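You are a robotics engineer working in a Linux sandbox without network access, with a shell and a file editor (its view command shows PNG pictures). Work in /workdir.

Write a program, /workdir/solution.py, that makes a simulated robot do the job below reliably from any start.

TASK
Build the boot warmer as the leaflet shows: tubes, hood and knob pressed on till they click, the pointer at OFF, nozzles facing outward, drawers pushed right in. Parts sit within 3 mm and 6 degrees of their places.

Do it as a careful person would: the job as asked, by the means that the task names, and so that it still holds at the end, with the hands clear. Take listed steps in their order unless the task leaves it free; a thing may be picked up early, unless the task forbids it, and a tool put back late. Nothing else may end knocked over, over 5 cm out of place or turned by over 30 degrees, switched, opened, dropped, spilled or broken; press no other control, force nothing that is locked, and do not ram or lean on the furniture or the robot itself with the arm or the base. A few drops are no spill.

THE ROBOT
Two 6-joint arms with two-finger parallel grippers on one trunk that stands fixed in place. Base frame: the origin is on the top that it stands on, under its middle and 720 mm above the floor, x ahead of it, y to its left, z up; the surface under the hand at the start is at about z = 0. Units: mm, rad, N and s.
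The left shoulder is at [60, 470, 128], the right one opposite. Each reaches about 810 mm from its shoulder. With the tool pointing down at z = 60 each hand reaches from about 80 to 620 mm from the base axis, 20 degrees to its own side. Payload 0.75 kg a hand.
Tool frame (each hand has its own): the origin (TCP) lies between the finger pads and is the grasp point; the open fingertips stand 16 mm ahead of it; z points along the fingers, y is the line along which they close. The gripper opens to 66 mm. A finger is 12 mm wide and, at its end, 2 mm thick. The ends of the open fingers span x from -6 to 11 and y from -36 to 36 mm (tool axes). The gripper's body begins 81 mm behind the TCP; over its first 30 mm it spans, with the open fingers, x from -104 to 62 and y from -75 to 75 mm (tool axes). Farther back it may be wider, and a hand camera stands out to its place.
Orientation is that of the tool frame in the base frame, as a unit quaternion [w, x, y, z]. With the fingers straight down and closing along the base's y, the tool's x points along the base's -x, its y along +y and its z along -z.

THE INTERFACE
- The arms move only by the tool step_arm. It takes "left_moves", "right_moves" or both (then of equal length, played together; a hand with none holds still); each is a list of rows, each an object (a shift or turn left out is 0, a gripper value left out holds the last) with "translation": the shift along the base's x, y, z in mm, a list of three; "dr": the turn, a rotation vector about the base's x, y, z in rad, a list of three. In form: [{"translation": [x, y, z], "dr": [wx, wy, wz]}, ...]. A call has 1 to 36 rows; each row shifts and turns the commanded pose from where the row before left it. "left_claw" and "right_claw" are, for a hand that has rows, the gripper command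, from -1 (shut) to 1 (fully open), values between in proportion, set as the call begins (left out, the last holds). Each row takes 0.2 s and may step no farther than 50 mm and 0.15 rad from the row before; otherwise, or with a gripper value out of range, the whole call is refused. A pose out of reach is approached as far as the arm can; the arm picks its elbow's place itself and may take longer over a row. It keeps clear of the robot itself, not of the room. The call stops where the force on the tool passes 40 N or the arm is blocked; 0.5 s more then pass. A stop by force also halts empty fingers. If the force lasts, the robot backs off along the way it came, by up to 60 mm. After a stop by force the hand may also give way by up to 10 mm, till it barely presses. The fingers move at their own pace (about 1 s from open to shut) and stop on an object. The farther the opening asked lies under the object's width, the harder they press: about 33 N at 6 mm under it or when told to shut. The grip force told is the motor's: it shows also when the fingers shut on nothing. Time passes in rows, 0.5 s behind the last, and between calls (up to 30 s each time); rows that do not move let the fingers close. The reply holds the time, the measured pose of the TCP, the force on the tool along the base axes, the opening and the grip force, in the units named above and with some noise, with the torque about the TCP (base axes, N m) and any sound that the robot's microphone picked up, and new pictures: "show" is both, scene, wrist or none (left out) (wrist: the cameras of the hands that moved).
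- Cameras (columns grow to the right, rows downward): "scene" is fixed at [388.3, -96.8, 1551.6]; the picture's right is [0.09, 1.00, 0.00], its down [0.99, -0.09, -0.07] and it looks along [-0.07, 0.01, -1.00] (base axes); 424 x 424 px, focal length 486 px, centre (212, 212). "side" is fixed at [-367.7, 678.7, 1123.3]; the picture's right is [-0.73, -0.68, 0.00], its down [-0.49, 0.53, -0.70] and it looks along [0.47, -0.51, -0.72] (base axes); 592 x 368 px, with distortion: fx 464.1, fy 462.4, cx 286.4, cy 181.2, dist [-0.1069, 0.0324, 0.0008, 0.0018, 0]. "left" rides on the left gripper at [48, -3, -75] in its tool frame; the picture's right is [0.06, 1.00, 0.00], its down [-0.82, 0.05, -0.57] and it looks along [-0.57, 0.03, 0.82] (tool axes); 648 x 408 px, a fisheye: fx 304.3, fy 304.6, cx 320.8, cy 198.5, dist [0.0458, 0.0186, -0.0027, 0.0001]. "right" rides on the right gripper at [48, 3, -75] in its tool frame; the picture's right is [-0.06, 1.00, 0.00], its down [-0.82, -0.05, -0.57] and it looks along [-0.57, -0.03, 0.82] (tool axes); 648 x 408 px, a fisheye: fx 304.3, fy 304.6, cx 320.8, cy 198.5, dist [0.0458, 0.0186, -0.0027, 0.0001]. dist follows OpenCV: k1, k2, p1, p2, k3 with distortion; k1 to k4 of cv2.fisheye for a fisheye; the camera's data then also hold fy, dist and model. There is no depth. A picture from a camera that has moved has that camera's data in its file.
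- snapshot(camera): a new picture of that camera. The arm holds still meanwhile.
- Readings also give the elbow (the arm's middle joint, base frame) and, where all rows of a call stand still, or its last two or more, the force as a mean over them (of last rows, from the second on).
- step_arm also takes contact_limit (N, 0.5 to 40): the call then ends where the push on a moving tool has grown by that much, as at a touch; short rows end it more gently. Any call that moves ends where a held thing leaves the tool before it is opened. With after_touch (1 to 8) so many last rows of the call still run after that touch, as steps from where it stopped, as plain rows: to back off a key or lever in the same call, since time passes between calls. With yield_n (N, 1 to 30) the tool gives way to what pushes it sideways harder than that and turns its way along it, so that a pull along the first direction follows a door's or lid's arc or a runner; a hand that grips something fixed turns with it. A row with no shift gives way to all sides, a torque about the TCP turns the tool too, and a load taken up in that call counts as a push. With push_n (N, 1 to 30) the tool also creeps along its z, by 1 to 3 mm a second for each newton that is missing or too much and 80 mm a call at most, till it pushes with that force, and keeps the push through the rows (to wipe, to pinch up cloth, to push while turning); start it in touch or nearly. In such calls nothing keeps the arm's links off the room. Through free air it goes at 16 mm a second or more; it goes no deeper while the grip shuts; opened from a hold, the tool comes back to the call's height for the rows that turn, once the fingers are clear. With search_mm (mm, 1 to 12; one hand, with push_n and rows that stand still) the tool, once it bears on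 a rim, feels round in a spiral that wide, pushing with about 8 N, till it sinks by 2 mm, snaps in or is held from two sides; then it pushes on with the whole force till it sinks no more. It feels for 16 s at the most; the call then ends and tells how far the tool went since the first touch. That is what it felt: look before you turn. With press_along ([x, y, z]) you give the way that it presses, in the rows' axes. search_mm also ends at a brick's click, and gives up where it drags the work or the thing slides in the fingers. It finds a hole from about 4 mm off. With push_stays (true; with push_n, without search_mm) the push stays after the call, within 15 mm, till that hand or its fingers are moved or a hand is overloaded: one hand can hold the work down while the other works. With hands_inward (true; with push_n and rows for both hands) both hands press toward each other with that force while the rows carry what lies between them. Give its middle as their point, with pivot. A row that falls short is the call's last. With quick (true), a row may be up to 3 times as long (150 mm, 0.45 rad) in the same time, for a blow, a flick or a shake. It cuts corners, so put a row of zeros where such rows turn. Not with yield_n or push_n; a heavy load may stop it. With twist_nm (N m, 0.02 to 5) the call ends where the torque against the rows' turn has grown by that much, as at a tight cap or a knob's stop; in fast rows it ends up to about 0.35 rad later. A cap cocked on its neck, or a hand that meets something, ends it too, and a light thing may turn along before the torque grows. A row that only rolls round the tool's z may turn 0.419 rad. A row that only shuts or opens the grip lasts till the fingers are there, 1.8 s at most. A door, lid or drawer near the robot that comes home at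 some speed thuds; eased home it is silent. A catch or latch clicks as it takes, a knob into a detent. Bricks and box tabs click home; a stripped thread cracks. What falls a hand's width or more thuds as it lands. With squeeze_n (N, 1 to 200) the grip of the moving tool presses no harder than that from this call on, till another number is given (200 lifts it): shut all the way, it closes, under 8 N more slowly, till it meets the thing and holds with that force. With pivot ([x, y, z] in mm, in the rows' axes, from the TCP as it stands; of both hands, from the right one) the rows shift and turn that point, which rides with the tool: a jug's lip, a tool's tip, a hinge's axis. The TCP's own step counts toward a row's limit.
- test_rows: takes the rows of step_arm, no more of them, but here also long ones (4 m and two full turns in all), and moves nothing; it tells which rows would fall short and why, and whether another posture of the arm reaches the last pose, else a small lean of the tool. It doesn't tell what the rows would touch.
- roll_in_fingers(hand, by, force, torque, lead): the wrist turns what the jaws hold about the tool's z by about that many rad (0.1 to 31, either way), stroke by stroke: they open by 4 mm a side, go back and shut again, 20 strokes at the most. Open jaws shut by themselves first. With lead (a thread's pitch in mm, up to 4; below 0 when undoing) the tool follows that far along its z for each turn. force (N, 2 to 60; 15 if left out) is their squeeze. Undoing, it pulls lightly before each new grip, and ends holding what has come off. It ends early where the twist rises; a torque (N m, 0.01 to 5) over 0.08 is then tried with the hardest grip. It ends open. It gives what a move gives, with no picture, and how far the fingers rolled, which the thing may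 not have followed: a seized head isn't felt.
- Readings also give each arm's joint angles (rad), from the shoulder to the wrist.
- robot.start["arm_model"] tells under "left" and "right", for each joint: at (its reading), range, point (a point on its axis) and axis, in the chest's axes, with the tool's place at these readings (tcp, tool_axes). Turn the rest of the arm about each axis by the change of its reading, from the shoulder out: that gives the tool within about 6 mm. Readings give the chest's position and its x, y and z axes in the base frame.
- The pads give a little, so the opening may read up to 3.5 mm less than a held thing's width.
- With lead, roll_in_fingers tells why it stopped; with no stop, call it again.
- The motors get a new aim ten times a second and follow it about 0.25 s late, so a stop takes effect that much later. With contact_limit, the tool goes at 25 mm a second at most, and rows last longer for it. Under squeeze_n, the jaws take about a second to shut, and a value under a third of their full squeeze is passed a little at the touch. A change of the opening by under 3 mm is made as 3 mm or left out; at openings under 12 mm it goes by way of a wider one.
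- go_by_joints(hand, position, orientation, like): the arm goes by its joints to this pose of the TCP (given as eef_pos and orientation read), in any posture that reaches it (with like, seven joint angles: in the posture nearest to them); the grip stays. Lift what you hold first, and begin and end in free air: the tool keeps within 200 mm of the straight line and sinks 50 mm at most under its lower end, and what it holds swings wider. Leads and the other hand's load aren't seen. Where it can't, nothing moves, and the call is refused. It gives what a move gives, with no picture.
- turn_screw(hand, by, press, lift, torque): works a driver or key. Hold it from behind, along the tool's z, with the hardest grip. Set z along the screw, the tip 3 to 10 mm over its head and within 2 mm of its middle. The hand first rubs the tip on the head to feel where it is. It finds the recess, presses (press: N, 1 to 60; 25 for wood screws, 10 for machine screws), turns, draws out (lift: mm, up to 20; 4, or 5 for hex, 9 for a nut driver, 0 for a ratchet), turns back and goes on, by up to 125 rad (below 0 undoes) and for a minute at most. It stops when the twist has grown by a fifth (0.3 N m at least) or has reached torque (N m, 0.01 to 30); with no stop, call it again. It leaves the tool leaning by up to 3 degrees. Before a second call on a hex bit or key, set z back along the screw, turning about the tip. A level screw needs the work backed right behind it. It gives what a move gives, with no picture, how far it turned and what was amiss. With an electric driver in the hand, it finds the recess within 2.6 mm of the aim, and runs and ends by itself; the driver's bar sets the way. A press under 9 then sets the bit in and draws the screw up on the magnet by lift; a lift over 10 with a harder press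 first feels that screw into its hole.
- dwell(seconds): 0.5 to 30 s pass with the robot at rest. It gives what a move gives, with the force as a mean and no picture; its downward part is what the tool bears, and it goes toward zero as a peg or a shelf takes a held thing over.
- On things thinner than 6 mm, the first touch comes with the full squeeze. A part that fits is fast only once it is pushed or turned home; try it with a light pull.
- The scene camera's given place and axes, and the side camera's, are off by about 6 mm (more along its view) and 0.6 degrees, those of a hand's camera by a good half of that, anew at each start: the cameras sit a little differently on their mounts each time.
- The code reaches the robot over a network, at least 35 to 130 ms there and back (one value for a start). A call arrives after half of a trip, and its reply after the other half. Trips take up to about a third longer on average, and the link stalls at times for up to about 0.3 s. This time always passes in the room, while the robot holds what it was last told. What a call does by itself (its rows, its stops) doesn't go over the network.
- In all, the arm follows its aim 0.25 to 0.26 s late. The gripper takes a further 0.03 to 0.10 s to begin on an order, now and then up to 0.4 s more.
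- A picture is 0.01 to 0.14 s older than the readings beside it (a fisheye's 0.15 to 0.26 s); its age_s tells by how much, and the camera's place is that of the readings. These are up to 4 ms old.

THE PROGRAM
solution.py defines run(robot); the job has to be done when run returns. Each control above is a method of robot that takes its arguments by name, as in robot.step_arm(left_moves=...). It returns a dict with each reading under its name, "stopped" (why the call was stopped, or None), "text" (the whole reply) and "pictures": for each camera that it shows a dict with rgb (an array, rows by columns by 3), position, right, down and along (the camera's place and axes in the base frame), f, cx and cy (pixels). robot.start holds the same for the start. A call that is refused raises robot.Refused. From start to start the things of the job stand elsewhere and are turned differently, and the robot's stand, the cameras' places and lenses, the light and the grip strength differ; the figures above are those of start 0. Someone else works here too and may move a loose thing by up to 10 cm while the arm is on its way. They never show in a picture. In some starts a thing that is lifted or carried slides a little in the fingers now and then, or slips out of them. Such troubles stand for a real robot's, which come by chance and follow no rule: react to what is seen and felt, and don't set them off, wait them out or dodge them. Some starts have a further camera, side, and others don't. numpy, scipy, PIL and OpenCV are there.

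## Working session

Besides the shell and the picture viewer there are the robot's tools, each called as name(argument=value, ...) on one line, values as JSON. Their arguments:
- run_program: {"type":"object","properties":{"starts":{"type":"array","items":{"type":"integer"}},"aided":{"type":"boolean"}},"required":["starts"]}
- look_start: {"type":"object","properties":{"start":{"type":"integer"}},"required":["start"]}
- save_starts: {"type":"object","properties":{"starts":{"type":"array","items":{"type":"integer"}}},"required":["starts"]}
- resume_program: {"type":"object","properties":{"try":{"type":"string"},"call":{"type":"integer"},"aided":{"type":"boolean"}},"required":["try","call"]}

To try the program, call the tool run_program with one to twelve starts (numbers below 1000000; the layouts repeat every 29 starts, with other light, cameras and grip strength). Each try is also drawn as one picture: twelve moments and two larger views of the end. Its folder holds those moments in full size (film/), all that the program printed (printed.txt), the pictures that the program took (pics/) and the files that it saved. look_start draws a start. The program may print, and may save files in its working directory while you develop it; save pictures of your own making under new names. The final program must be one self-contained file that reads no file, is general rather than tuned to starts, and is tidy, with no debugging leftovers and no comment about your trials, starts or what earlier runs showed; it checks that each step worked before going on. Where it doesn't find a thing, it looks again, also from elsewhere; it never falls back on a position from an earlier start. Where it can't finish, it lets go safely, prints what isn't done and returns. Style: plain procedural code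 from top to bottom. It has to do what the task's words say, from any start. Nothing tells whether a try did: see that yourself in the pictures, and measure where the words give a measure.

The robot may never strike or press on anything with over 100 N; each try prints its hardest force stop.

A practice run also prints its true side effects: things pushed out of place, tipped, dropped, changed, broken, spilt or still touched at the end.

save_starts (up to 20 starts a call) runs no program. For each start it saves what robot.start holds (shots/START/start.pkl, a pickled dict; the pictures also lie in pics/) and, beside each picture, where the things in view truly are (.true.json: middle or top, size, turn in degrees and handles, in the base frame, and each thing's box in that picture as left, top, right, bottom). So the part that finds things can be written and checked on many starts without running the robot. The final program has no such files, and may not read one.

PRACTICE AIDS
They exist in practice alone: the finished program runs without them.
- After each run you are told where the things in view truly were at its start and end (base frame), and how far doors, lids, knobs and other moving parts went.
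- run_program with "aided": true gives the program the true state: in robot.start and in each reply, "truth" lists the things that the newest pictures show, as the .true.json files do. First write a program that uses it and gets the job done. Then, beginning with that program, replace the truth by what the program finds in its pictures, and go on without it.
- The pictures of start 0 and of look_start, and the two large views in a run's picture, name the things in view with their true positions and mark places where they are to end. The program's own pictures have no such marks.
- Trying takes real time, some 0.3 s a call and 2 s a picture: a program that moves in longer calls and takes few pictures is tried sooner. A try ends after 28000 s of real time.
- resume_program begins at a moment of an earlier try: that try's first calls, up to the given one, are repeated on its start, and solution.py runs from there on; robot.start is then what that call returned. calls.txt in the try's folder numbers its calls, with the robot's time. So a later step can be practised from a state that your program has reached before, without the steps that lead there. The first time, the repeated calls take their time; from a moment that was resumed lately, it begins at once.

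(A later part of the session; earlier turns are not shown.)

```bash
cd /workdir && ls && wc -l src/*.py && cat dev/build.sh && cat dev/logged.py && cat src/90_main.py
```

```text
__pycache__
dev
pics
runs
shots
solution.py
src
src_v1
src_v2
src_v3
src_v4
start0
tmp
   138 src/10_geom.py
    90 src/20_mesh.py
   183 src/30_vision.py
    39 src/35_hand.py
   196 src/40_things.py
   282 src/50_motion.py
   179 src/60_calibrate.py
   329 src/65_find.py
   223 src/70_plan.py
   351 src/80_handle.py
    98 src/90_main.py
  2108 total
cd /workdir; cat src/*.py dev/logged.py "$@" > solution.py; python3 -m py_compile solution.py


import pickle,time,traceback,os,glob,resource
np.set_printoptions(precision=1,suppress=True,linewidth=200)
STATE={}
def note(*a):
    open('out.txt','a').write(' '.join(map(str,a))+'\n')
def six(T): return untwist(T)*[57.3,57.3,57.3,1,1,1]
def off(kind,T):
    r=STATE['robot']; ts=r.truth; w=r.work
    B=[t for t in r.truth0 if 'board' in t['name']]
    if not B: return ''
    c=apply(T,kind.middle)+[*B[0]['centre'][:2],0]
    ts=[t for t in ts if kind.name.split()[-1] in t['name'] and kind.name.split()[0] in t['name']]
    if not ts: return 'truth?'
    t=min(ts,key=lambda t:norm(t['centre']-c)); return 'err%s yaw %.0f/%.0f tilt %.0f/%.0f'%(c-t['centre'],np.degrees(np.arctan2(T[1,0],T[0,0])),t['yaw'],np.degrees(np.arccos(np.clip(T[2,2],-1,1))),t['tilt'])
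def keep(view,what,T):
    r=STATE['robot']; name=getattr(what,'name',None) or ('board' if what is BOARD else 'base')
    pickle.dump(dict(n=r.n,name=name,T=T,camera=view.camera,tool=view.tool,opening=view.opening,lens=view.lens,jpg=cv2.imencode('.png',np.clip(view.colour*170,0,255).astype(np.uint8))[1] if False else None,
        pic=r.pics,truth=r.truth,base=r.work.base,parts=[(p.kind.name,p.T) for p in r.work.parts]),open('keep.pkl','ab'))
KN={k.name:k for k,n in KINDS}
def checkpoint(work):
    d=dict(n=work.robot.n,time=work.robot.last['time'],arms={h:dict(vars(a),held=None) for h,a in work.arms.items()},parts=[(p.kind.name,p.T,p.met,work.seats.index(p.seat) if p.seat else None) for p in work.parts],
        rest={k:getattr(work,k) for k in ('board','base','mast','unseen_height','failures')},seats=[(s.fast,s.misfit,s.mended) for s in work.seats],truth0=work.robot.truth0,q=[work.robot.last[h+'_eef_pos'] for h in SIDE])
    pickle.dump(d,open('check.pkl','ab'))
def loads(f):
    f=open(f,'rb')
    while True:
        try: yield pickle.load(f)
        except EOFError: return
def restore(work):
    st=work.robot.start
    if st['time']<1: return False
    best=None
    for f in sorted(glob.glob('/workdir/runs/*/check.pkl')):
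        for d in loads(f):
            e=abs(d['time']-st['time'])+np.abs(np.array(d['q'])-[st[h+'_eef_pos'] for h in SIDE]).sum()
            if best is None or e<=best[0]: best=e,d,f
    e,d,f=best; note('restored',f,d['n'],e)
    work.arms={h:Record(**a) for h,a in d['arms'].items()}; vars(work).update(d['rest']); work.robot.truth0=d['truth0']; work.robot.n=d['n']
    for n,T,met,k in d['parts']:
        p=Record(kind=KN[n],holds=KN[n].holds,T=T,met=met,seat=None if k is None else work.seats[k]); work.parts.append(p)
        if p.seat: p.seat.part=p; p.seat.fast=p.seat.clicks
    for s,v in zip(work.seats,d.get('seats',[])): s.fast,s.misfit,s.mended=v
    take_readings(work,st); return True
def finish(work):
    r=work.robot; note('END #%d t=%.0f cpu=%.0f mem=%.0f'%(r.n,r.last['time'],time.process_time(),resource.getrusage(0).ru_maxrss/1e3),[s.kind.name for s in work.seats if not s.part])
    pickle.dump(r.log,open('log.pkl','wb'))
class Logged:
    def __init__(s,robot):
        s.robot=robot; s.start=robot.start; s.Refused=robot.Refused; s.log=[]; s.n=0; s.last=robot.start; s.pics=0; s.truth=s.truth0=robot.start.get('truth',[]); STATE['robot']=s
    def __getattr__(s,name):
        def f(**k):
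            r=getattr(s.robot,name)(**k); s.n+=1; r2=dict(r)
            if 'time' in r: s.last=r
            if r.get('pictures'): s.pics+=1; s.truth=r.get('truth',[])
            if not s.truth0 or not any('board' in t['name'] for t in s.truth0): s.truth0=s.truth
            r2['pictures']={c:dict(p,rgb=None) for c,p in r.get('pictures',{}).items()}
            s.log.append((name,k,r2))
            extra=[l for l in r['text'].split('\n') if not l.startswith(('left','right','time','chest','stop','hardest','taken','scene','side','pictures')) and l.strip()]
            if extra or r['stopped']: note('   #%d'%s.n,r['stopped'],str(extra)[:200])
            return r
        return f


# ---------------------------------------------------------------- the job

def is_sound(seat, allowed):
    return seat.misfit <= allowed and seat.fast == seat.clicks


def pull_through(work, leg):
    """Recovers from a failed leg; returns whether the hand has got free."""
    for _ in range(3):
        with suppress(Trouble):
            recover(work, leg)
        if not leg.arm.held:
            return True
    return False


def fill(work, seats):
    """Does one step of the leaflet. A part that sits badly is set right on its seat or, if it sits loosely, put in anew."""
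    kind, patience = seats[0].kind, 10 + 5 * len(seats)
    while patience > 0:
        patience -= 1
        crooked = next((seat for seat in seats if seat.part and not is_sound(seat, 0.7) and seat.mended < 3), None)
        if crooked:
            note("   crooked", kind.name, crooked.misfit, crooked.fast, "MEND")  #D
            crooked.mended += 1
            if kind in (CARTRIDGE, NOZZLE):
                crooked.part.seat, crooked.part, crooked = None, None, None
        free = [seat for seat in seats if not seat.part]
        parts = [part for part in work.parts if part.kind is kind and not part.seat]
        leg = None
        try:
            if crooked:
                leg = regrip(work, crooked)
            elif not free:
                return
            elif parts:
                leg = choose(work, parts, free)
            else:
                patience -= 4
                search_bench(work, [kind])
                continue
            note("== #%d t=%.0f" % (work.robot.n, work.robot.last["time"]), leg.part.kind.name, leg.arm.hand, "cost %.1f" % leg.cost, "grip", leg.grip, "from", apply(leg.part.T, leg.part.kind.middle), "to", "MEND" if crooked else "seat" if leg.end.place.seat else "holder" if leg.end.place.holder else "flat", leg.end.place.T[:3, 3])  #D
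            checkpoint(work)  #D
            carry(work, leg)
        except Trouble as trouble:
            print(f"{(leg.part.kind if leg else kind).name}: {trouble}; trying again")
            note("!! TROUBLE #%d" % work.robot.n, trouble)  #D
            if leg and not pull_through(work, leg):
                break
            if parts and not (leg or crooked):
                patience -= 3
                with suppress(Trouble):
                    review(work, around(parts[0].T[:3, 3], 150), 7)
                for part in parts:
                    vary_holds(work, part)
    raise Trouble(f"the {kind.name} could not be fitted")


def wind_up(work):
    """Lets go of what is held, draws the arms back and tells what is not done."""
    for arm in work.arms.values():
        with suppress(Trouble):
            if is_holding(arm):
                set_down(work, arm)
            arm.held = None
            if work.mast is not None:
                park(work, arm)
    for seat in work.seats:
        if not (seat.part and is_sound(seat, 1)):
            print(f"not done: a {seat.kind.name} is {'not quite home' if seat.part else 'not fitted'}")


def run(robot):
    robot = Logged(robot)  #D
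    steps = leaflet_steps()
    work = Record(robot=robot, arms={}, parts=[], seats=[seat for seats in steps for seat in seats], failures=[],
                  board=np.eye(4), base=np.eye(4), mast=None, unseen_height=175, dice=np.random.default_rng(0))
    robot.work = work  #D
    try:
        restore(work) or (set_up(work), take_stock(work))  #D
        #F set_up(work)
        #F take_stock(work)
        for seats in steps:
            fill(work, seats)
        note("== #%d inspect" % work.robot.n)  #D
        checkpoint(work)  #D
        inspect(work, [seat for seat in work.seats if seat.kind in (DRAWER, KNOB, NOZZLE)])
        for seats in steps:
            fill(work, seats)
    except Trouble as trouble:
        print(trouble)
        note("!! GAVE UP", trouble)  #D
    except Exception:  #D
        note("!! CRASH", traceback.format_exc())  #D
    wind_up(work)
    finish(work)  #D
```

```bash
cd /workdir && cat src/10_geom.py src/20_mesh.py src/30_vision.py src/35_hand.py
```

```text
"""Builds the boot warmer with two arms and their hand cameras.

All places are kept in the frame of the work board: its origin lies on the table under the middle of
the base, x points away from the robot and y to the left. Each arm is first calibrated against that
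frame. Parts are found and measured by fitting their shapes to the edges in the pictures.
Units are mm, rad, N and s; a pose is a 4 x 4 matrix.
"""
from contextlib import suppress

import cv2
import numpy as np
from scipy.sparse.csgraph import dijkstra
from scipy.spatial import ConvexHull, cKDTree
from scipy.spatial.transform import Rotation

X, Y, Z = np.eye(3)
DEG = np.pi / 180
SIDE = {"left": 1, "right": -1}
OTHER = {"left": "right", "right": "left"}


class Record:
    """A bundle of named values."""

    def __init__(self, **values):
        vars(self).update(values)


# ---------------------------------------------------------------- poses

def rot(vector):
    return cv2.Rodrigues(np.array(vector, float))[0]


def rotvec(R):
    return Rotation.from_matrix(R).as_rotvec()


def norm(v):
    return np.sqrt(np.einsum("...i,...i", v, v))


def unit(v):
    return v / (norm(v)[..., None] + 1e-12)


def pose(place=(0, 0, 0), turn=(0, 0, 0)):
    T = np.eye(4)
    T[:3, :3] = rot(turn)
    T[:3, 3] = place
    return T


def frame(place, z, y):
    """The pose whose z axis is z and whose y axis lies nearest to y."""
    z = unit(z)
    y = unit(y - z * (z @ y))
    T = pose(place)
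    T[:3, :3] = np.column_stack([np.cross(y, z), y, z])
    return T


invert = np.linalg.inv


def apply(T, points):
    return np.asarray(points) @ T[..., :3, :3].swapaxes(-1, -2) + (T[:3, 3] if T.ndim == 2 else T[..., None, :3, 3])


def twist(six):
    return pose(six[3:], six[:3])


def untwist(T):
    return np.r_[rotvec(T[:3, :3]), T[:3, 3]]


def angle(a, b):
    return np.arccos(np.clip(unit(a) @ unit(b), -1, 1))


def grid(*axes):
    return np.stack(np.meshgrid(*axes, indexing="ij"), -1).reshape(-1, len(axes))


# ---------------------------------------------------------------- the arms

UPPER_ARM, ELBOW_SET, FOREARM, HAND = 300.0, 59.55, 300.0, 199.8
JOINT_LOW = np.array([-2.4, -1.7, 0.62, -2.9, 0.25, -2.95])
JOINT_HIGH = np.array([2.4, 1.15, 2.95, 2.9, 2.12, 2.95])
JOINT_SLACK = np.array([2.2, 10.5, 5.5, 3, 2.5, 2.5]) / 1000
JOINT_STIFFNESS = np.array([100, 320, 240, 63, 110, 30])


def about(axis, angles):
    """Poses turned by these angles about the x, y or z axis (0, 1 or 2)."""
    T = np.tile(np.eye(4), np.shape(angles) + (1, 1))
    i, j = (axis + 1) % 3, (axis + 2) % 3
    T[..., i, i] = T[..., j, j] = np.cos(angles)
    T[..., j, i], T[..., i, j] = np.sin(angles), -np.sin(angles)
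    return T


def links(q):
    """Poses of the elbow, the wrist and the tool for the joint angles q, seen from the shoulder."""
    elbow = about(2, q[..., 0]) @ about(1, q[..., 1]) @ pose([ELBOW_SET, 0, UPPER_ARM]) @ about(1, q[..., 2])
    wrist = elbow @ pose(FOREARM * Z) @ about(2, q[..., 3]) @ about(1, q[..., 4])
    return elbow, wrist, wrist @ about(2, q[..., 5]) @ pose(HAND * Z)


def joints_for(T):
    """Joint angles for tool poses seen from the shoulder; out of reach, the elbow comes out straight."""
    x, y, z = np.moveaxis(T[..., :3, 3] - HAND * T[..., :3, 2], -1, 0)
    upper, bend = np.hypot(ELBOW_SET, UPPER_ARM), np.arctan2(ELBOW_SET, UPPER_ARM)
    fold = np.arccos(np.clip((x * x + y * y + z * z - upper ** 2 - FOREARM ** 2) / (2 * upper * FOREARM), -1, 1))
    waist, elbow = np.arctan2(y, x), fold + bend
    shoulder = np.arctan2(np.hypot(x, y), z) - np.arctan2(FOREARM * np.sin(fold), upper + FOREARM * np.cos(fold)) - bend
    M = about(1, -shoulder - elbow) @ about(2, -waist) @ T
    return np.stack([waist, shoulder, elbow, np.arctan2(M[..., 1, 2], M[..., 0, 2]),
                     np.arccos(np.clip(M[..., 2, 2], -1, 1)), np.arctan2(M[..., 2, 1], -M[..., 2, 0])], -1)


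def shoulder_of(hand):
    return pose([60, 470 * SIDE[hand], 128])


def read_tool(reply, hand):
    w, x, y, z = reply[hand + "_orientation"]
    return pose(reply[hand + "_eef_pos"], Rotation.from_quat([x, y, z, w]).as_rotvec())


def read_joints(reply, hand):
    """The six joint angles, signed alike for both arms and refined by the finer reading of the tool's place."""
    q = np.array(reply[hand + "_joint angles"])[[0, 1, 3, 4, 5, 6]]
    q[[0, 3, 5]] *= -SIDE[hand]
    miss = np.array(reply[hand + "_eef_pos"]) - (shoulder_of(hand) @ links(q)[2])[:3, 3]
    slopes = (links(q + np.eye(6) * 1e-3)[2] - links(q)[2])[:, :3, 3].T
    return q + 1e-3 * slopes.T @ np.linalg.solve(slopes @ slopes.T + 0.01 * np.eye(3), miss)


# ---------------------------------------------------------------- shapes

def circle(radius, z, at=(0, 0), n=24):
    a = np.arange(n) * 2 * np.pi / n
    radius = radius * (1 + 3.3 / n ** 2)
    return np.column_stack([at[0] + radius * np.cos(a), at[1] + radius * np.sin(a), np.full(n, float(z))])


def rectangle(half_x, half_y, z, at=(0, 0), corner=0):
    points = []
    for k, (i, j) in enumerate([(1, 1), (-1, 1), (-1, -1), (1, -1)]):
        for a in (k + np.linspace(0, 1, 5 if corner else 1)) * np.pi / 2:
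            points.append([at[0] + i * (half_x - corner) + corner * np.cos(a),
                           at[1] + j * (half_y - corner) + corner * np.sin(a), z])
    return np.array(points, float)


def loft(rings, paints, T=np.eye(4)):
    """A skin over anticlockwise rings, closed at both ends; paints is one name, or one for each band and cap."""
    ends = [np.tile(ring.mean(0), (len(ring), 1)) for ring in (rings[0], rings[-1])]
    rings = apply(T, np.array([ends[0], *rings, ends[1]]))
    return rings, [paints] * (len(rings) - 1) if isinstance(paints, str) else paints


def lathe(profile, paints, at=(0, 0), n=24):
    return loft([circle(radius, z, at, n) for radius, z in profile], paints)


def block(low, high, paint):
    half, at = (np.array(high) - low) / 2, (np.array(high) + low) / 2
    return loft([rectangle(half[0], half[1], z, at) for z in (low[2], high[2])], paint)


def patch(rings, paints, T=np.eye(4)):
    """A flat print on a surface: its outlines from the outside in, and the paints around and within them."""
    middle = rings[0].mean(0)
    rim = middle + (rings[0] - middle) * 1.01
    return apply(T, np.array([rim, *rings, np.tile(middle, (len(rim), 1))])), paints


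def shape(*skins):
    """Joins skins into faces with normals and paints, and the edges between the faces."""
    quads, paints, ends, sides = [], [], [], []
    for rings, names in skins:
        n, first = rings.shape[1], len(quads)
        for k, name in enumerate(names):
            for i in range(n):
                j, face = (i + 1) % n, first + k * n + i
                quads.append([rings[k, i], rings[k, j], rings[k + 1, j], rings[k + 1, i]])
                paints.append(name)
                ends.append([rings[k, j], rings[k + 1, j]])
                sides.append([face, first + k * n + j])
                if k:
                    ends.append([rings[k, i], rings[k, j]])
                    sides.append([face, face - n])
    quads, paints, sides = np.array(quads), np.array(paints), np.array(sides)
    normals = unit(np.cross(quads[:, 2] - quads[:, 0], quads[:, 3] - quads[:, 1]))
    sharp = (normals[sides[:, 0]] * normals[sides[:, 1]]).sum(1) < 0.75
    return Record(skins=skins, quads=quads, normals=normals, middles=quads.mean(1), paints=paints, ends=np.array(ends),
                  sides=sides, sharp=sharp, printed=paints[sides[:, 0]] != paints[sides[:, 1]])


def scatter(model, spacing):
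    """Points about spacing apart on a shape's faces, and the face of each."""
    points, faces = [], []
    for face, (a, b, c, d) in enumerate(model.quads):
        counts = [int(max(norm(b - a), norm(c - d)) * 2 / spacing) + 2, int(max(norm(d - a), norm(c - b)) * 2 / spacing) + 2]
        u, v = grid(*[np.linspace(0, 1, count) for count in counts]).T[..., None]
        points.append((a * (1 - u) + b * u) * (1 - v) + (d * (1 - u) + c * u) * v)
        faces += [face] * len(u)
    points = np.vstack(points)
    keep = np.unique(np.round(points / spacing), axis=0, return_index=True)[1]
    return points[keep], np.array(faces)[keep]


def hidden(model, eye, points, margin=1.0):
    """Which points the shape covers as seen from eye; all in the shape's frame."""
    height = ((model.middles - eye) * model.normals).sum(1)
    front = height < -1e-6
    corners, lines = model.quads[front] - eye, points - eye
    walls = np.cross(corners, np.roll(corners, -1, 1)).transpose(1, 2, 0)
    through = (lines @ walls[0] <= 1e-6) & (lines @ walls[1] <= 1e-6)
    through &= (lines @ walls[2] <= 1e-6) & (lines @ walls[3] <= 1e-6)
    i, j = np.nonzero(through)
    share = height[front][j] / np.minimum((lines[i] * model.normals[front][j]).sum(1), -1e-9)
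    covered = np.zeros(len(points), bool)
    covered[i[(1 - share) * norm(lines[i]) > margin]] = True
    return covered


# ---------------------------------------------------------------- pictures

BRIGHTNESS = {"black": 0, "dark": 1, "orange": 2, "red": 2, "blue": 2, "ring": 3, "wood": 3, "grey": 4, "white": 5}


def project(lens, points):
    """Pixels of points that are given in the camera's frame."""
    out = np.hypot(points[..., 0], points[..., 1]) + 1e-9
    if lens.get("model") == "fisheye":
        a, k = np.arctan2(out, points[..., 2]), [float(k) for k in lens["dist"]]
        b = a * a
        scale = a * (1 + b * (k[0] + b * (k[1] + b * (k[2] + b * k[3])))) / out
    else:
        scale = 1 / np.maximum(points[..., 2], 1e-3)
    return np.stack([lens["cx"] + lens["f"] * scale * points[..., 0],
                     lens["cy"] + lens.get("fy", lens["f"]) * scale * points[..., 1]], -1)


def rays(lens, pixels):
    """Directions, in a hand camera's frame, in which it sees these pixels."""
    x, y = (pixels[..., 0] - lens["cx"]) / lens["f"], (pixels[..., 1] - lens["cy"]) / lens["fy"]
    out, a = np.hypot(x, y) + 1e-12, np.linspace(0, 1.6, 800)
    a = np.interp(out, a * np.polyval([*lens["dist"][::-1], 1], a * a), a)
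    return np.stack([np.sin(a) * x / out, np.sin(a) * y / out, np.cos(a)], -1)


def sample(image, pixels):
    flat = pixels.reshape(-1, 2).astype(np.float32)
    padded = np.vstack([flat, np.zeros((1000 - len(flat) % 1000, 2), np.float32)]).reshape(-1, 1000, 2)
    values = cv2.remap(image, padded, None, cv2.INTER_LINEAR, borderMode=cv2.BORDER_REPLICATE)
    return values.reshape(-1, *image.shape[2:])[:len(flat)].reshape(pixels.shape[:-1] + image.shape[2:])


def ramp(value, low, high):
    return np.clip((value - low) / (high - low), 0, 1)


def given_camera(picture):
    return frame(picture["position"], np.array(picture["along"]), np.array(picture["down"]))


def in_picture(view, pixels, margin=3):
    rows, columns = view.colour.shape[:2]
    x, y = pixels[..., 0], pixels[..., 1]
    inside = (x > margin) & (y > margin) & (x < columns - 1 - margin) & (y < rows - 1 - margin)
    return inside & (np.hypot(x - view.lens["cx"], y - view.lens["cy"]) < 350)


def make_view(picture, camera):
    """A picture scaled to its white, with its lens and the camera's pose."""
    rgb = picture["rgb"].astype(np.float32)
    few = rgb[::4, ::4].reshape(-1, 3) + 1
    plain = few[(few.max(1) < 1.32 * few.min(1)) & (few.max(1) < 250) & (few.mean(1) > 0.7 * np.percentile(few.mean(1), 90))]
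    cast = np.median(plain / plain.mean(1, keepdims=True), 0) if len(plain) > 200 else np.ones(3)
    colour = (rgb / cast / np.clip(np.percentile(few.max(1), 90), 110, 235)).astype(np.float32)
    lens = {key: picture[key] for key in ("f", "fy", "cx", "cy", "dist", "model") if key in picture}
    return Record(colour=colour, lens=lens, camera=camera, covers=[])


def paint_match(paint, colours):
    """How well colours match a paint, from 0 to 1."""
    red, green, blue = np.moveaxis(colours, -1, 0) + 0.02
    top, low = np.maximum(np.maximum(red, green), blue), np.minimum(np.minimum(red, green), blue)
    if paint in ("orange", "red"):
        warm = ramp(green / red, 0.72, 0.6) * ramp(blue / red, 0.62, 0.5) * ramp(red, 0.12, 0.2)
        return warm * ramp((green - blue) / (np.abs(red - blue) + 1e-3), *((0.08, 0.16) if paint == "orange" else (0.18, 0.1)))
    if paint == "blue":
        return ramp(blue - 1.2 * red, 0.02, 0.09)
    if paint == "wood":
        return ramp(blue / red, 0.9, 0.82) * ramp(green / red, 0.62, 0.72) * ramp(top, 0.15, 0.25)
    if paint == "grey":
        return ramp(top, 0.2, 0.35) * ramp(low / top, 0.68, 0.8)
    if paint == "white":
        return ramp(top, 0.3, 0.45) * ramp(low / top, 0.62, 0.76)
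    return ramp(0.8 * top - low, 0.08, 0) * ramp(top, *{"dark": (0.56, 0.4), "black": (0.7, 0.45), "ring": (0.15, 0.25)}[paint])


def outline(model, T, view, spacing, covers=()):
    """Points along the edges of a shape at pose T that show in the view, spacing pixels apart."""
    to_camera = invert(view.camera) @ T
    eye = invert(to_camera)[:3, 3]
    front = (((eye - model.middles) * model.normals).sum(1) > 0)[model.sides]
    rim = front[:, 0] != front[:, 1]
    edges = np.flatnonzero(rim | (model.sharp | model.printed) & front[:, 0])
    a, b = unit(model.ends[edges, 0] - eye), unit(model.ends[edges, 1] - eye)
    run = np.r_[0, np.cumsum(norm(a - b))] * view.lens["f"]
    at = np.interp(np.arange(spacing / 2, run[-1], spacing), run, np.arange(len(run)))
    edges, share = edges[np.minimum(at.astype(int), len(edges) - 1)], at % 1
    along = model.ends[edges, 1] - model.ends[edges, 0]
    points = model.ends[edges, 0] + share[:, None] * along
    rim, sides = rim[edges], model.sides[edges]
    inner, outer = np.where(front[edges, :1], sides, sides[:, ::-1]).T
    away = np.where(rim[:, None], model.normals[inner] + model.normals[outer], points - model.middles[inner])
    along = unit(np.where((rim & ~model.sharp[edges])[:, None], np.cross(away, points - eye), along))
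    across = unit(np.cross(along, points - eye))
    across *= np.sign((across * away).sum(1))[:, None]
    pixels = project(view.lens, apply(to_camera, points))
    tangent = unit(project(view.lens, apply(to_camera, points + 0.1 * along)) - pixels)
    normal = tangent[:, ::-1] * [1, -1]
    normal *= np.sign(((project(view.lens, apply(to_camera, points + 0.1 * across)) - pixels) * normal).sum(1))[:, None]
    shown = in_picture(view, pixels) & (apply(to_camera, points)[:, 2] > 10)
    facing = (model.normals[np.array([inner, outer])] * unit(eye - points)).sum(-1)
    shown &= rim | np.where(model.sharp[edges], facing[0] > 0.05, facing.max(0) > 0.25)
    beside = across * (norm(points - eye) / view.lens["f"])[:, None]
    shown[shown] = ~hidden(model, eye, (points + 0.3 * beside * rim[:, None])[shown], 1.5)
    for cover, place in [*view.covers, *covers]:
        to_cover = invert(place) @ T
        probes = apply(to_cover, np.vstack([(points + 3 * beside)[shown], (points - 3 * beside)[shown]]))
        shown[shown] = ~hidden(cover, apply(to_cover, eye), probes, 2.5).reshape(2, -1).any(0)
    found = dict(points=points, pixels=pixels, normal=normal, tangent=tangent, rim=rim, edges=edges, share=share,
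                 inner=model.paints[inner], outer=np.where(rim & (model.paints[outer] != "black"), "", model.paints[outer]))
    return Record(**{key: value[shown] for key, value in found.items()})


def find_edges(view, line, reach):
    """For each outline point: how far out along its normal the matching edge lies, and how clear that edge is."""
    steps = np.arange(-reach - 2.5, reach + 2.6, 0.5)
    pixels = line.pixels[:, None] + steps[:, None] * line.normal[:, None]
    colour = sum(sample(view.colour, pixels + side * line.tangent[:, None]) for side in (-1, 0, 1)) / 3
    soft, colour = cv2.blur(colour, (3, 1)), colour ** 1.5
    change = colour[:, 6:-2] - colour[:, 2:-6] + 2 * (colour[:, 5:-3] - colour[:, 3:-5])
    strength = norm(change) / 3.5
    level = np.maximum(colour[:, 8:], colour[:, :-8]).max(2) + 0.08
    score = strength / (strength + 0.12 * level)
    for inner, outer in set(zip(line.inner, line.outer)):
        rows = (line.inner == inner) & (line.outer == outer)
        match = paint_match(inner, soft[rows])
        score[rows] *= 0.15 + 0.85 * match[:, :-8]
        if not outer:
            score[rows] *= 1 - (0.2 if inner in ("white", "grey", "wood") else 0.5) * match[:, 8:]
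            if inner == "dark":
                score[rows] *= np.where(change[rows].sum(2) > 0, 1, 0.3)
        elif outer == inner:
            score[rows] *= 0.7 * match[:, 8:]
        else:
            score[rows] *= change[rows].sum(2) * (BRIGHTNESS[outer] - BRIGHTNESS[inner]) > 0
    steps = steps[5:-5]
    low, middle, high = strength[:, :-2], strength[:, 1:-1], strength[:, 2:]
    score = score[:, 1:-1] * (middle >= low) * (middle > high) * in_picture(view, pixels[:, 5:-5], 1)
    best = np.arange(len(score)), (score * np.exp(-0.4 * (steps / reach) ** 2)).argmax(1)
    fine = 0.25 * (low[best] - high[best]) / np.minimum(low[best] - 2 * middle[best] + high[best], -1e-9)
    return steps[best[1]] + np.clip(fine, -0.25, 0.25), ramp(score[best], 0.1, 0.5)


def fit(model, T, views, spread, reaches=(6, 4, 2.5, 1.5), pivot=None, covers=(), spacing=3):
    """Moves a shape from pose T onto the edges in the views.

    spread tells how far it may turn about and shift along the axes of pivot, which is T unless given.
    The result holds the pose, the share of the edges that were met, how firmly they hold the pose, and the gain:
    the length of edges met beyond chance, by which poses can be compared.
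    """
    pivot = T if pivot is None else pivot
    local, moved, prior = invert(pivot) @ T, np.zeros(6), np.diag(1 / np.square(spread))
    firmness, quality, rims = np.zeros((6, 6)), np.zeros(0), np.zeros(0, bool)
    for reach in reaches:
        rows = []
        for view in views:
            line = outline(model, pivot @ twist(moved) @ local, view, spacing, covers)
            if not len(line.points):
                continue
            offset, clear = find_edges(view, line, reach)
            edge = line.pixels + offset[:, None] * line.normal
            camera = invert(pivot) @ view.camera
            ray = rays(view.lens, edge)
            plane = unit(np.cross(ray, rays(view.lens, edge + line.tangent))) @ camera[:3, :3].T
            plane *= view.lens["f"] / norm(apply(twist(moved) @ local, line.points) - camera[:3, 3])[:, None]
            rows.append((apply(local, line.points), plane, plane @ camera[:3, 3], clear, line.outer != line.inner))
        if not rows:
            break
        points, planes, heights, weights, rims = map(np.concatenate, zip(*rows))
        for scale in np.array([0.7, 0.4, 0.25, 0.2]) * reach + 0.2:
            turned = points @ rot(moved[:3]).T
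            miss = ((turned + moved[3:]) * planes).sum(1) - heights
            slopes = np.hstack([np.cross(turned, planes), planes])
            weighted = slopes.T * (weights / (1 + (miss / scale) ** 2) ** 2 * spacing / 3)
            firmness = weighted @ slopes
            step = -np.linalg.solve(firmness + prior, weighted @ miss + prior @ moved)
            moved = np.r_[rotvec(rot(step[:3]) @ rot(moved[:3])), moved[3:] + step[3:]]
        quality = weights * np.exp(-1.75 * (miss / reach) ** 2)
    return Record(T=pivot @ twist(moved) @ local, met=quality[rims].sum() / max(rims.sum(), 1), length=rims.sum() * spacing,
                  gain=(quality - np.where(rims, 0.25, 0.12)).sum() * spacing, firmness=firmness, moved=moved)


# ---------------------------------------------------------------- the hand

def finger_shape(side, sections):
    """A shut finger, from sections that give z, the span along x and the span along y."""
    return shape(loft([rectangle((x1 - x0) / 2, (y1 - y0) / 2, z, ((x0 + x1) / 2, side * (y0 + y1) / 2))
                       for z, x0, x1, y0, y1 in sections], "dark"))


def body_shape():
    """The hand behind its fingers: rail, camera, camera block and wrist."""
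    boxes = [([-12, -75, -100], [38, 75, -74]), ([38, -12, -96], [63, 12, -71]), ([-112, -22, -131], [-68, 22, -89]),
             ([-68, -20, -130], [-12, 20, -100]), ([-42, -25, -130], [22, 25, -100])]
    return shape(*[block(low, high, "dark") for low, high in boxes])


def finger_points(side):
    near, far = scatter(FINGERS[side], 3)[0], scatter(FINGERS[side], 8)[0]
    return np.vstack([near[near[:, 2] > -14], far[far[:, 2] <= -14]])


FINGER = [(-76, -15, 32, 7, 25.6), (-54, -26, 33, 6.2, 25.6), (-47, -24, 31.5, 5.8, 25.6), (-38, -20.5, 21, 5.2, 24.5),
          (-26.2, -16.2, 16.75, 4.06, 20.66), (15.05, -1.25, 8.75, -0.1, 1.6)]
PINCH = np.array([3.0, 0, 6])
HAND_CAMERA = frame([48, 0, -75], np.array([-0.57, 0, 0.82]), -X)
HAND_LENS = dict(f=304, fy=304, cx=321, cy=199, dist=[0.046, 0.019, -0.003, 0], model="fisheye")
FINGERS = {side: finger_shape(side, FINGER) for side in (1, -1)}
BODY_POINTS, BODY_CORNERS = scatter(body_shape(), 11)[0], np.unique(body_shape().quads.reshape(-1, 3), axis=0)
FINGER_POINTS = np.vstack([finger_points(1), finger_points(-1)])
FOREARM_POINTS, WRIST_POINTS = np.outer(np.arange(0, 301, 30), Z), np.outer([0, 25, 50], Z)


def finger_covers(tool, opening):
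    return [(FINGERS[side], tool @ pose(side * opening / 2 * Y)) for side in (1, -1)]


def hand_points(opening):
    return FINGER_POINTS + np.outer(np.where(np.arange(len(FINGER_POINTS)) < len(FINGER_POINTS) / 2, 0.5, -0.5) * opening, Y)
```

```bash
cd /workdir && cat src/40_things.py
```

```text
# ---------------------------------------------------------------- the things

BOARD_TOP, BASE_TOP, WELL_TOP, HOLDER_TOP, SPIGOT = 9.0, 79.0, 83.0, 27.0, 16.0
SOCKETS = grid([43, -43], [95, -95])
SLOTS = [3.0, 41.0]
SPINDLE = np.array([-46.0, 0])
NOZZLE_HOLDERS = grid([78], [215, 295, -215, -295])
TUBE_HOLDERS = grid([105, 30], [385, -385])
SPINS = about(2, np.arange(24) * 15 * DEG)


def board_skins():
    skins = [block([-145, -420, 0], [145, 420, BOARD_TOP], "wood")]
    for places, outer, inner in ((NOZZLE_HOLDERS, 18.1, 13.15), (TUBE_HOLDERS, 18.8, 13.9)):
        profile = [(outer, BOARD_TOP), (outer, HOLDER_TOP), (inner, HOLDER_TOP), (inner, BOARD_TOP + 0.5)]
        skins += [lathe(profile, "wood", at, 16) for at in places]
    return skins


def base_skins():
    return [loft([rectangle(80, 130, z, corner=15) for z in (BOARD_TOP, BASE_TOP - 0.4)], "dark"),
            lathe([(3, BASE_TOP), (3, 89)], "dark", SPINDLE, 8), block([-14, -25.5, BASE_TOP], [58, 25.5, WELL_TOP], "dark"),
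            *[patch([circle(radius, BASE_TOP, at) for radius in (19.5, 14)], ["dark", "ring", "black"]) for at in SOCKETS]]


def tube_shape(length):
    profile = [(11.55, -SPIGOT), (13.15, -13.5), (13.15, 0), (18.8, 0), (18.8, 5), (15.5, 5), (15.5, length),
               (13.05, length), (13.05, length - 30)]
    return shape(lathe(profile, ["dark"] * 8 + ["black"] * 2))


def bend(t):
    """The pose and the radii of a section through a nozzle's bend, from t = 0 at the collar to t = 1 at the outlet."""
    knots = np.array([[0, 0, 13.4], [0, 0, 35.05], [20.4, 0, 43.5], [45.35, 0, 48.05]])
    radii = np.array([[15.77, 15.77, 0], [14.51, 13.85, 0], [14.84, 14.41, 0], [11.54, 11.95, 0]])
    blend = np.array([(1 - t) ** 3, 3 * t * (1 - t) ** 2, 3 * t * t * (1 - t), t ** 3])
    heading = np.array([(1 - t) ** 2, 2 * t * (1 - t), t * t]) @ np.diff(knots, axis=0)
    return frame(blend @ knots, heading, Y), blend @ radii


def nozzle_shape():
    """A spigot and a collar along z, and a bend that opens toward x."""
    rings = [circle(*step) for step in [(10.8, -15.85), (12.65, -13), (12.65, 0), (16.35, 0), (16.35, 13.4)]]
    rings += [apply(T, circle(1, 0) * radii) for T, radii in map(bend, np.linspace(0, 1, 11))]
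    rings.append(0.85 * rings[-1] + 0.15 * apply(bend(1)[0], 3 * Z))
    return shape(loft(rings, ["orange"] * len(rings) + ["black"]))


def drawer_shape():
    """A tray with its front plate and handle toward x."""
    tray = [rectangle(34.7 - wall, 28.7 - wall, z, (-13.35, 0)) for wall, z in [(0, 0.75), (0, 17.8), (3.2, 17.8), (3.2, 4.3)]]
    return shape(loft(tray, "blue"), block([21.35, -32.6, 0.1], [25.05, 32.6, 25.2], "blue"),
                 block([24.6, -6.65, 1.45], [48.7, 6.65, 24.9], "blue"))


def hood_shape():
    shell = [rectangle(28.6 - wall, 38.9 - wall, z) for wall, z in [(2.5, 28), (2.5, 0), (0, 0), (0, 31.1)]]
    vents = [patch([rectangle(19.8, 1.97, 31.15, (0, 7.87 * (k - 3.5)))], ["grey", "black"]) for k in range(8)]
    return shape(loft(shell, "grey"), *vents)


def knob_shape():
    """A fluted grip; the pointer lies along x."""
    flutes = circle(1, 0, n=32) * np.tile([[14.42], [14.8]], (16, 1))
    return shape(loft([flutes, flutes + 14 * Z, 0.91 * flutes + 18 * Z], "red"),
                 patch([rectangle(6.72, 1.42, 18.2, (6.72, 0))], ["red", "white"]))


def cartridge_shape():
    faces = [frame([0, 10.05 * side, 23.75], side * Y, Z) for side in (1, -1)]
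    return shape(loft([rectangle(21, 8, 0), rectangle(23, 10, 2), rectangle(23, 10, 44)], "white"),
                 *[patch([rectangle(18.5, 14.3, 0)], ["white", "black"], face) for face in faces])


def grips(point, across, width, leans, cost=0.0, turns=SPINS[:1], depth=9, firm=True):
    """Tool poses that pinch a point of a part depth behind the fingertips, from above it or leaning by so many degrees.

    A grip that is not firm will do to move the part, but not to fit it.
    """
    found = []
    for turn in turns:
        for lean in leans:
            for side in (1, -1):
                T = turn @ frame(point, rot(across * lean * DEG) @ -Z, side * across) @ pose([-3, 0, depth - 15])
                found.append(Record(T=T, width=width, firm=firm, cost=cost + (angle(T[:3, 2], -Z) / (90 * DEG)) ** 2))
    return found


def blindness(model, few, hold):
    """The cost of a grip in which the hand's camera cannot well tell where the part's foot is."""
    view = Record(colour=np.zeros((408, 648)), lens=HAND_LENS, camera=HAND_CAMERA, covers=finger_covers(np.eye(4), hold.width))
    T, eye = invert(hold.T), HAND_CAMERA[:3, 3]
    line = outline(model, T, view, 8)
    rims = line.outer != line.inner
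    points, pixels = apply(T, line.points[rims]), line.pixels[rims]
    planes = unit(np.cross(rays(HAND_LENS, pixels), rays(HAND_LENS, pixels + line.tangent[rims]))) @ HAND_CAMERA[:3, :3].T
    slopes, far = np.hstack([np.cross(points - PINCH, planes), planes]), norm(points - eye)
    weights = 0.27 * np.minimum(far / 80, 1) / (0.09 + (far / HAND_LENS["f"]) ** 2)
    doubt = invert(slopes.T * weights @ slopes + np.diag(1 / np.square([0.08, 0.1, 0.08, 3, 1, 3])))
    lever = np.hstack([np.cross(np.eye(3), T[:3, 3] - PINCH).T, np.eye(3)])
    x, _, z = T[:3, 3] - eye
    return (1.2 * ramp(np.sqrt(np.trace(lever @ doubt @ lever.T)), 0.8, 2.2) + 2 * ramp(np.arctan2(x, z), -0.12, 0.05)
            + 4 * ramp(norm(apply(T, few) - eye).min(), 50, 25))


def is_clear(skin, grip, width):
    """Whether the hand, a little open in this grip, keeps off the points of a part's skin."""
    return all(skin.query(apply(grip, group), distance_upper_bound=room)[0].min() > room
               for group, room in ((hand_points(width + 5.5), 1.6), (BODY_POINTS, 12)))


def hold_table(holds):
    return Record(grips=np.array([hold.T for hold in holds]), widths=np.array([hold.width for hold in holds]),
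                  firm=np.array([hold.firm for hold in holds]), costs=np.array([hold.cost for hold in holds]), rows=holds)


def make_kind(name, model, paint, alike, stands, lies, holds, slips=()):
    """Describes a kind of part.

    alike lists the turns that leave it the same, and slips the moves that leave it nearly so. stands are the directions
    that point up when it is put down safely, lies those that can point up otherwise, and holds the ways to grip it.
    """
    (points, faces), few = scatter(model, 3), scatter(model, 7)[0]
    corners, skin = model.quads.reshape(-1, 3), cKDTree(scatter(model, 1.5)[0])
    holds = [hold for hold in holds if is_clear(skin, hold.T, hold.width)]
    for hold in holds:
        blind = blindness(model, few, hold)
        hold.cost, hold.firm = hold.cost + blind, hold.firm and blind < 2.8
    return Record(name=name, model=model, paint=paint, alike=alike, slips=slips, stands=unit(np.array(stands)),
                  rests=unit(np.array([*stands, *lies])), points=points, normals=model.normals[faces], few=few, skin=skin,
                  hull=corners[ConvexHull(corners).vertices], middle=(corners.min(0) + corners.max(0)) / 2, holds=hold_table(holds))


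def tube_kind(name, length):
    holds = [hold for z in np.arange(length - 12, 25, -13)
             for hold in grips(z * Z, Y, 31, [0, 15, 30, 45, 55, 65, 75, 90], z / 200)]
    holds += [hold for z in np.arange(length - 15, 25, -20) for hold in grips(z * Z, Y, 31, [65, 78, 90], z / 200 + 0.8, depth=4.5)]
    return make_kind(name, tube_shape(length), "dark", SPINS, [X + 3.3 / length * Z], [Z], holds)


def nozzle_grips():
    holds = grips(np.array([2.0, 0, 24]), Y, 29.5, [-30, -15, 0, 15, 30])
    for depth, extra in ((9, 0), (4.5, 0.8)):
        holds += grips(10.5 * Z, Y, 32.7, [30, 45, 60, 75, 90, 105], 0.3 + extra, SPINS, depth)
        for t, cost in ((0.2, 0.2), (0.45, 0.4), (0.7, 2.0)):
            T, radii = bend(t)
            holds += grips(np.zeros(3), Y, radii.sum(), [30, 45, 60, 75, 90, 110, 130], cost + extra, T @ SPINS[::2], depth)
    return holds


def hood_grips():
    """Across the hood's width and, for a hood that lies on its long side, across its height at a wall."""
    holds = [hold for y, cost in ((0, 0), (14, 0.5), (-14, 0.5), (29, 2.5), (-29, 2.5))
             for hold in grips(np.array([0, y, 20.0]), X, 57.2, EVERY_WAY, cost, firm=cost < 1)]
    for y, leans in ((0, [0]), (36, [-38, -45, -52]), (-36, [38, 45, 52])):
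        holds += grips(np.array([-15.5, y, 26.5]), X, 31.1, leans, 1, [about(1, np.pi / 2)], 7, False)
    return holds


def seat(kind, place, yaw, out, price=0.0):
    """A part's place on the base, which it leaves by the shift out; of two seats, the one with the lower price comes first."""
    return Record(kind=kind, T=pose(place, yaw * DEG * Z), out=out, price=price, clicks=kind in (HOOD, KNOB, *TUBES),
                  part=None, fast=False, misfit=0, mended=0)


def leaflet_steps():
    """The seats that each step of the leaflet fills."""
    return [[seat(DRAWER, [0, 108.65 * side, 17.2], 90 * side, 69.5 * side * Y) for side in (1, -1)],
            [seat(CARTRIDGE, [x, 0, 59], 90, 24 * Z) for x in SLOTS],
            [seat(HOOD, [22, 0, BASE_TOP], 90, 24 * Z)],
            [seat(KNOB, [*SPINDLE, 79.5], 90, 10 * Z)],
            [seat(LONG_TUBE, [*at, BASE_TOP], 0, SPIGOT * Z) for at in SOCKETS[:2]],
            [seat(SHORT_TUBE, [*at, BASE_TOP], 0, SPIGOT * Z) for at in SOCKETS[2:]],
            [seat(NOZZLE, [x, y, BASE_TOP + (140.7 if x > 0 else 80.7)], 90 * np.sign(y), SPIGOT * Z, 0.4 * (x > 0)) for x, y in SOCKETS]]


BOARD, BASE, FIXTURE = shape(*board_skins()), shape(*base_skins()), shape(*board_skins(), *base_skins())
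FIXTURE_POINTS = scatter(FIXTURE, 12)[0]
EVERY_WAY = np.r_[np.arange(-165, 181, 15), np.outer([1, -1], [38, 52, 128, 142]).ravel()]
LONG_TUBE, SHORT_TUBE = TUBES = tube_kind("long tube", 140), tube_kind("short tube", 80)
NOZZLE = make_kind("nozzle", nozzle_shape(), "orange", SPINS[:1], [[x, y * side, z] for x, y, z in ((-0.1, 1, 0), (0.6, 0.68, -0.41)) for side in (1, -1)],
                   [Z, 0.5 * Z - 0.87 * X],
                   nozzle_grips(), [pose(48 * X, turn * Y) @ pose(-48 * X) for turn in (0.15, -0.15)])
DRAWER = make_kind("drawer", drawer_shape(), "blue", SPINS[:1], [Z], [-Z, X], grips(np.array([38.0, 0, 14]), Y, 13.3, EVERY_WAY)
                   + [hold for x in (-34, -14, 4) for hold in grips(np.array([x, 0, 12.0]), Y, 57.4, [*range(-45, 46, 15), -142, -128, 128, 142, 180], 2.5, depth=7, firm=False)])
HOOD = make_kind("hood", hood_shape(), "grey", SPINS[::12], [Z, Y], [-Z, X], hood_grips(), [pose(7.87 * Y), pose(-7.87 * Y)])
KNOB = make_kind("knob", knob_shape(), "red", SPINS[:1], [Z], [-Z, X],
                 grips(12.5 * Z, Y, 29.5, [0, 15, 30], 0, SPINS) + grips(12.5 * Z, Y, 29.5, [0, 15, 30, 38, 45], 0.3, SPINS, 6)
                 + grips(9 * Z, Y, 29.5, [52, 90, 128, 142, 170], 1, SPINS[::2], 5, False))
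CARTRIDGE = make_kind("cartridge", cartridge_shape(), "white", SPINS[::12], [Z, Y], [X, -Z],
                      grips(36 * Z, Y, 20, EVERY_WAY) + grips(36 * Z, X, 46, EVERY_WAY, 0.3)
                      + [hold for z in (37, 23, 10) for side in (1, -1)
                         for hold in grips([0, -4 * side, z], X, 46, side * np.r_[15:121:15, 38, 52], 0.4 + (37 - z) / 30)], [pose(z * Z, np.pi * Y) for z in (44, 47.5)])
KINDS = [(NOZZLE, 4), (DRAWER, 2), (KNOB, 1), (LONG_TUBE, 2), (SHORT_TUBE, 2), (HOOD, 1), (CARTRIDGE, 2)]
```

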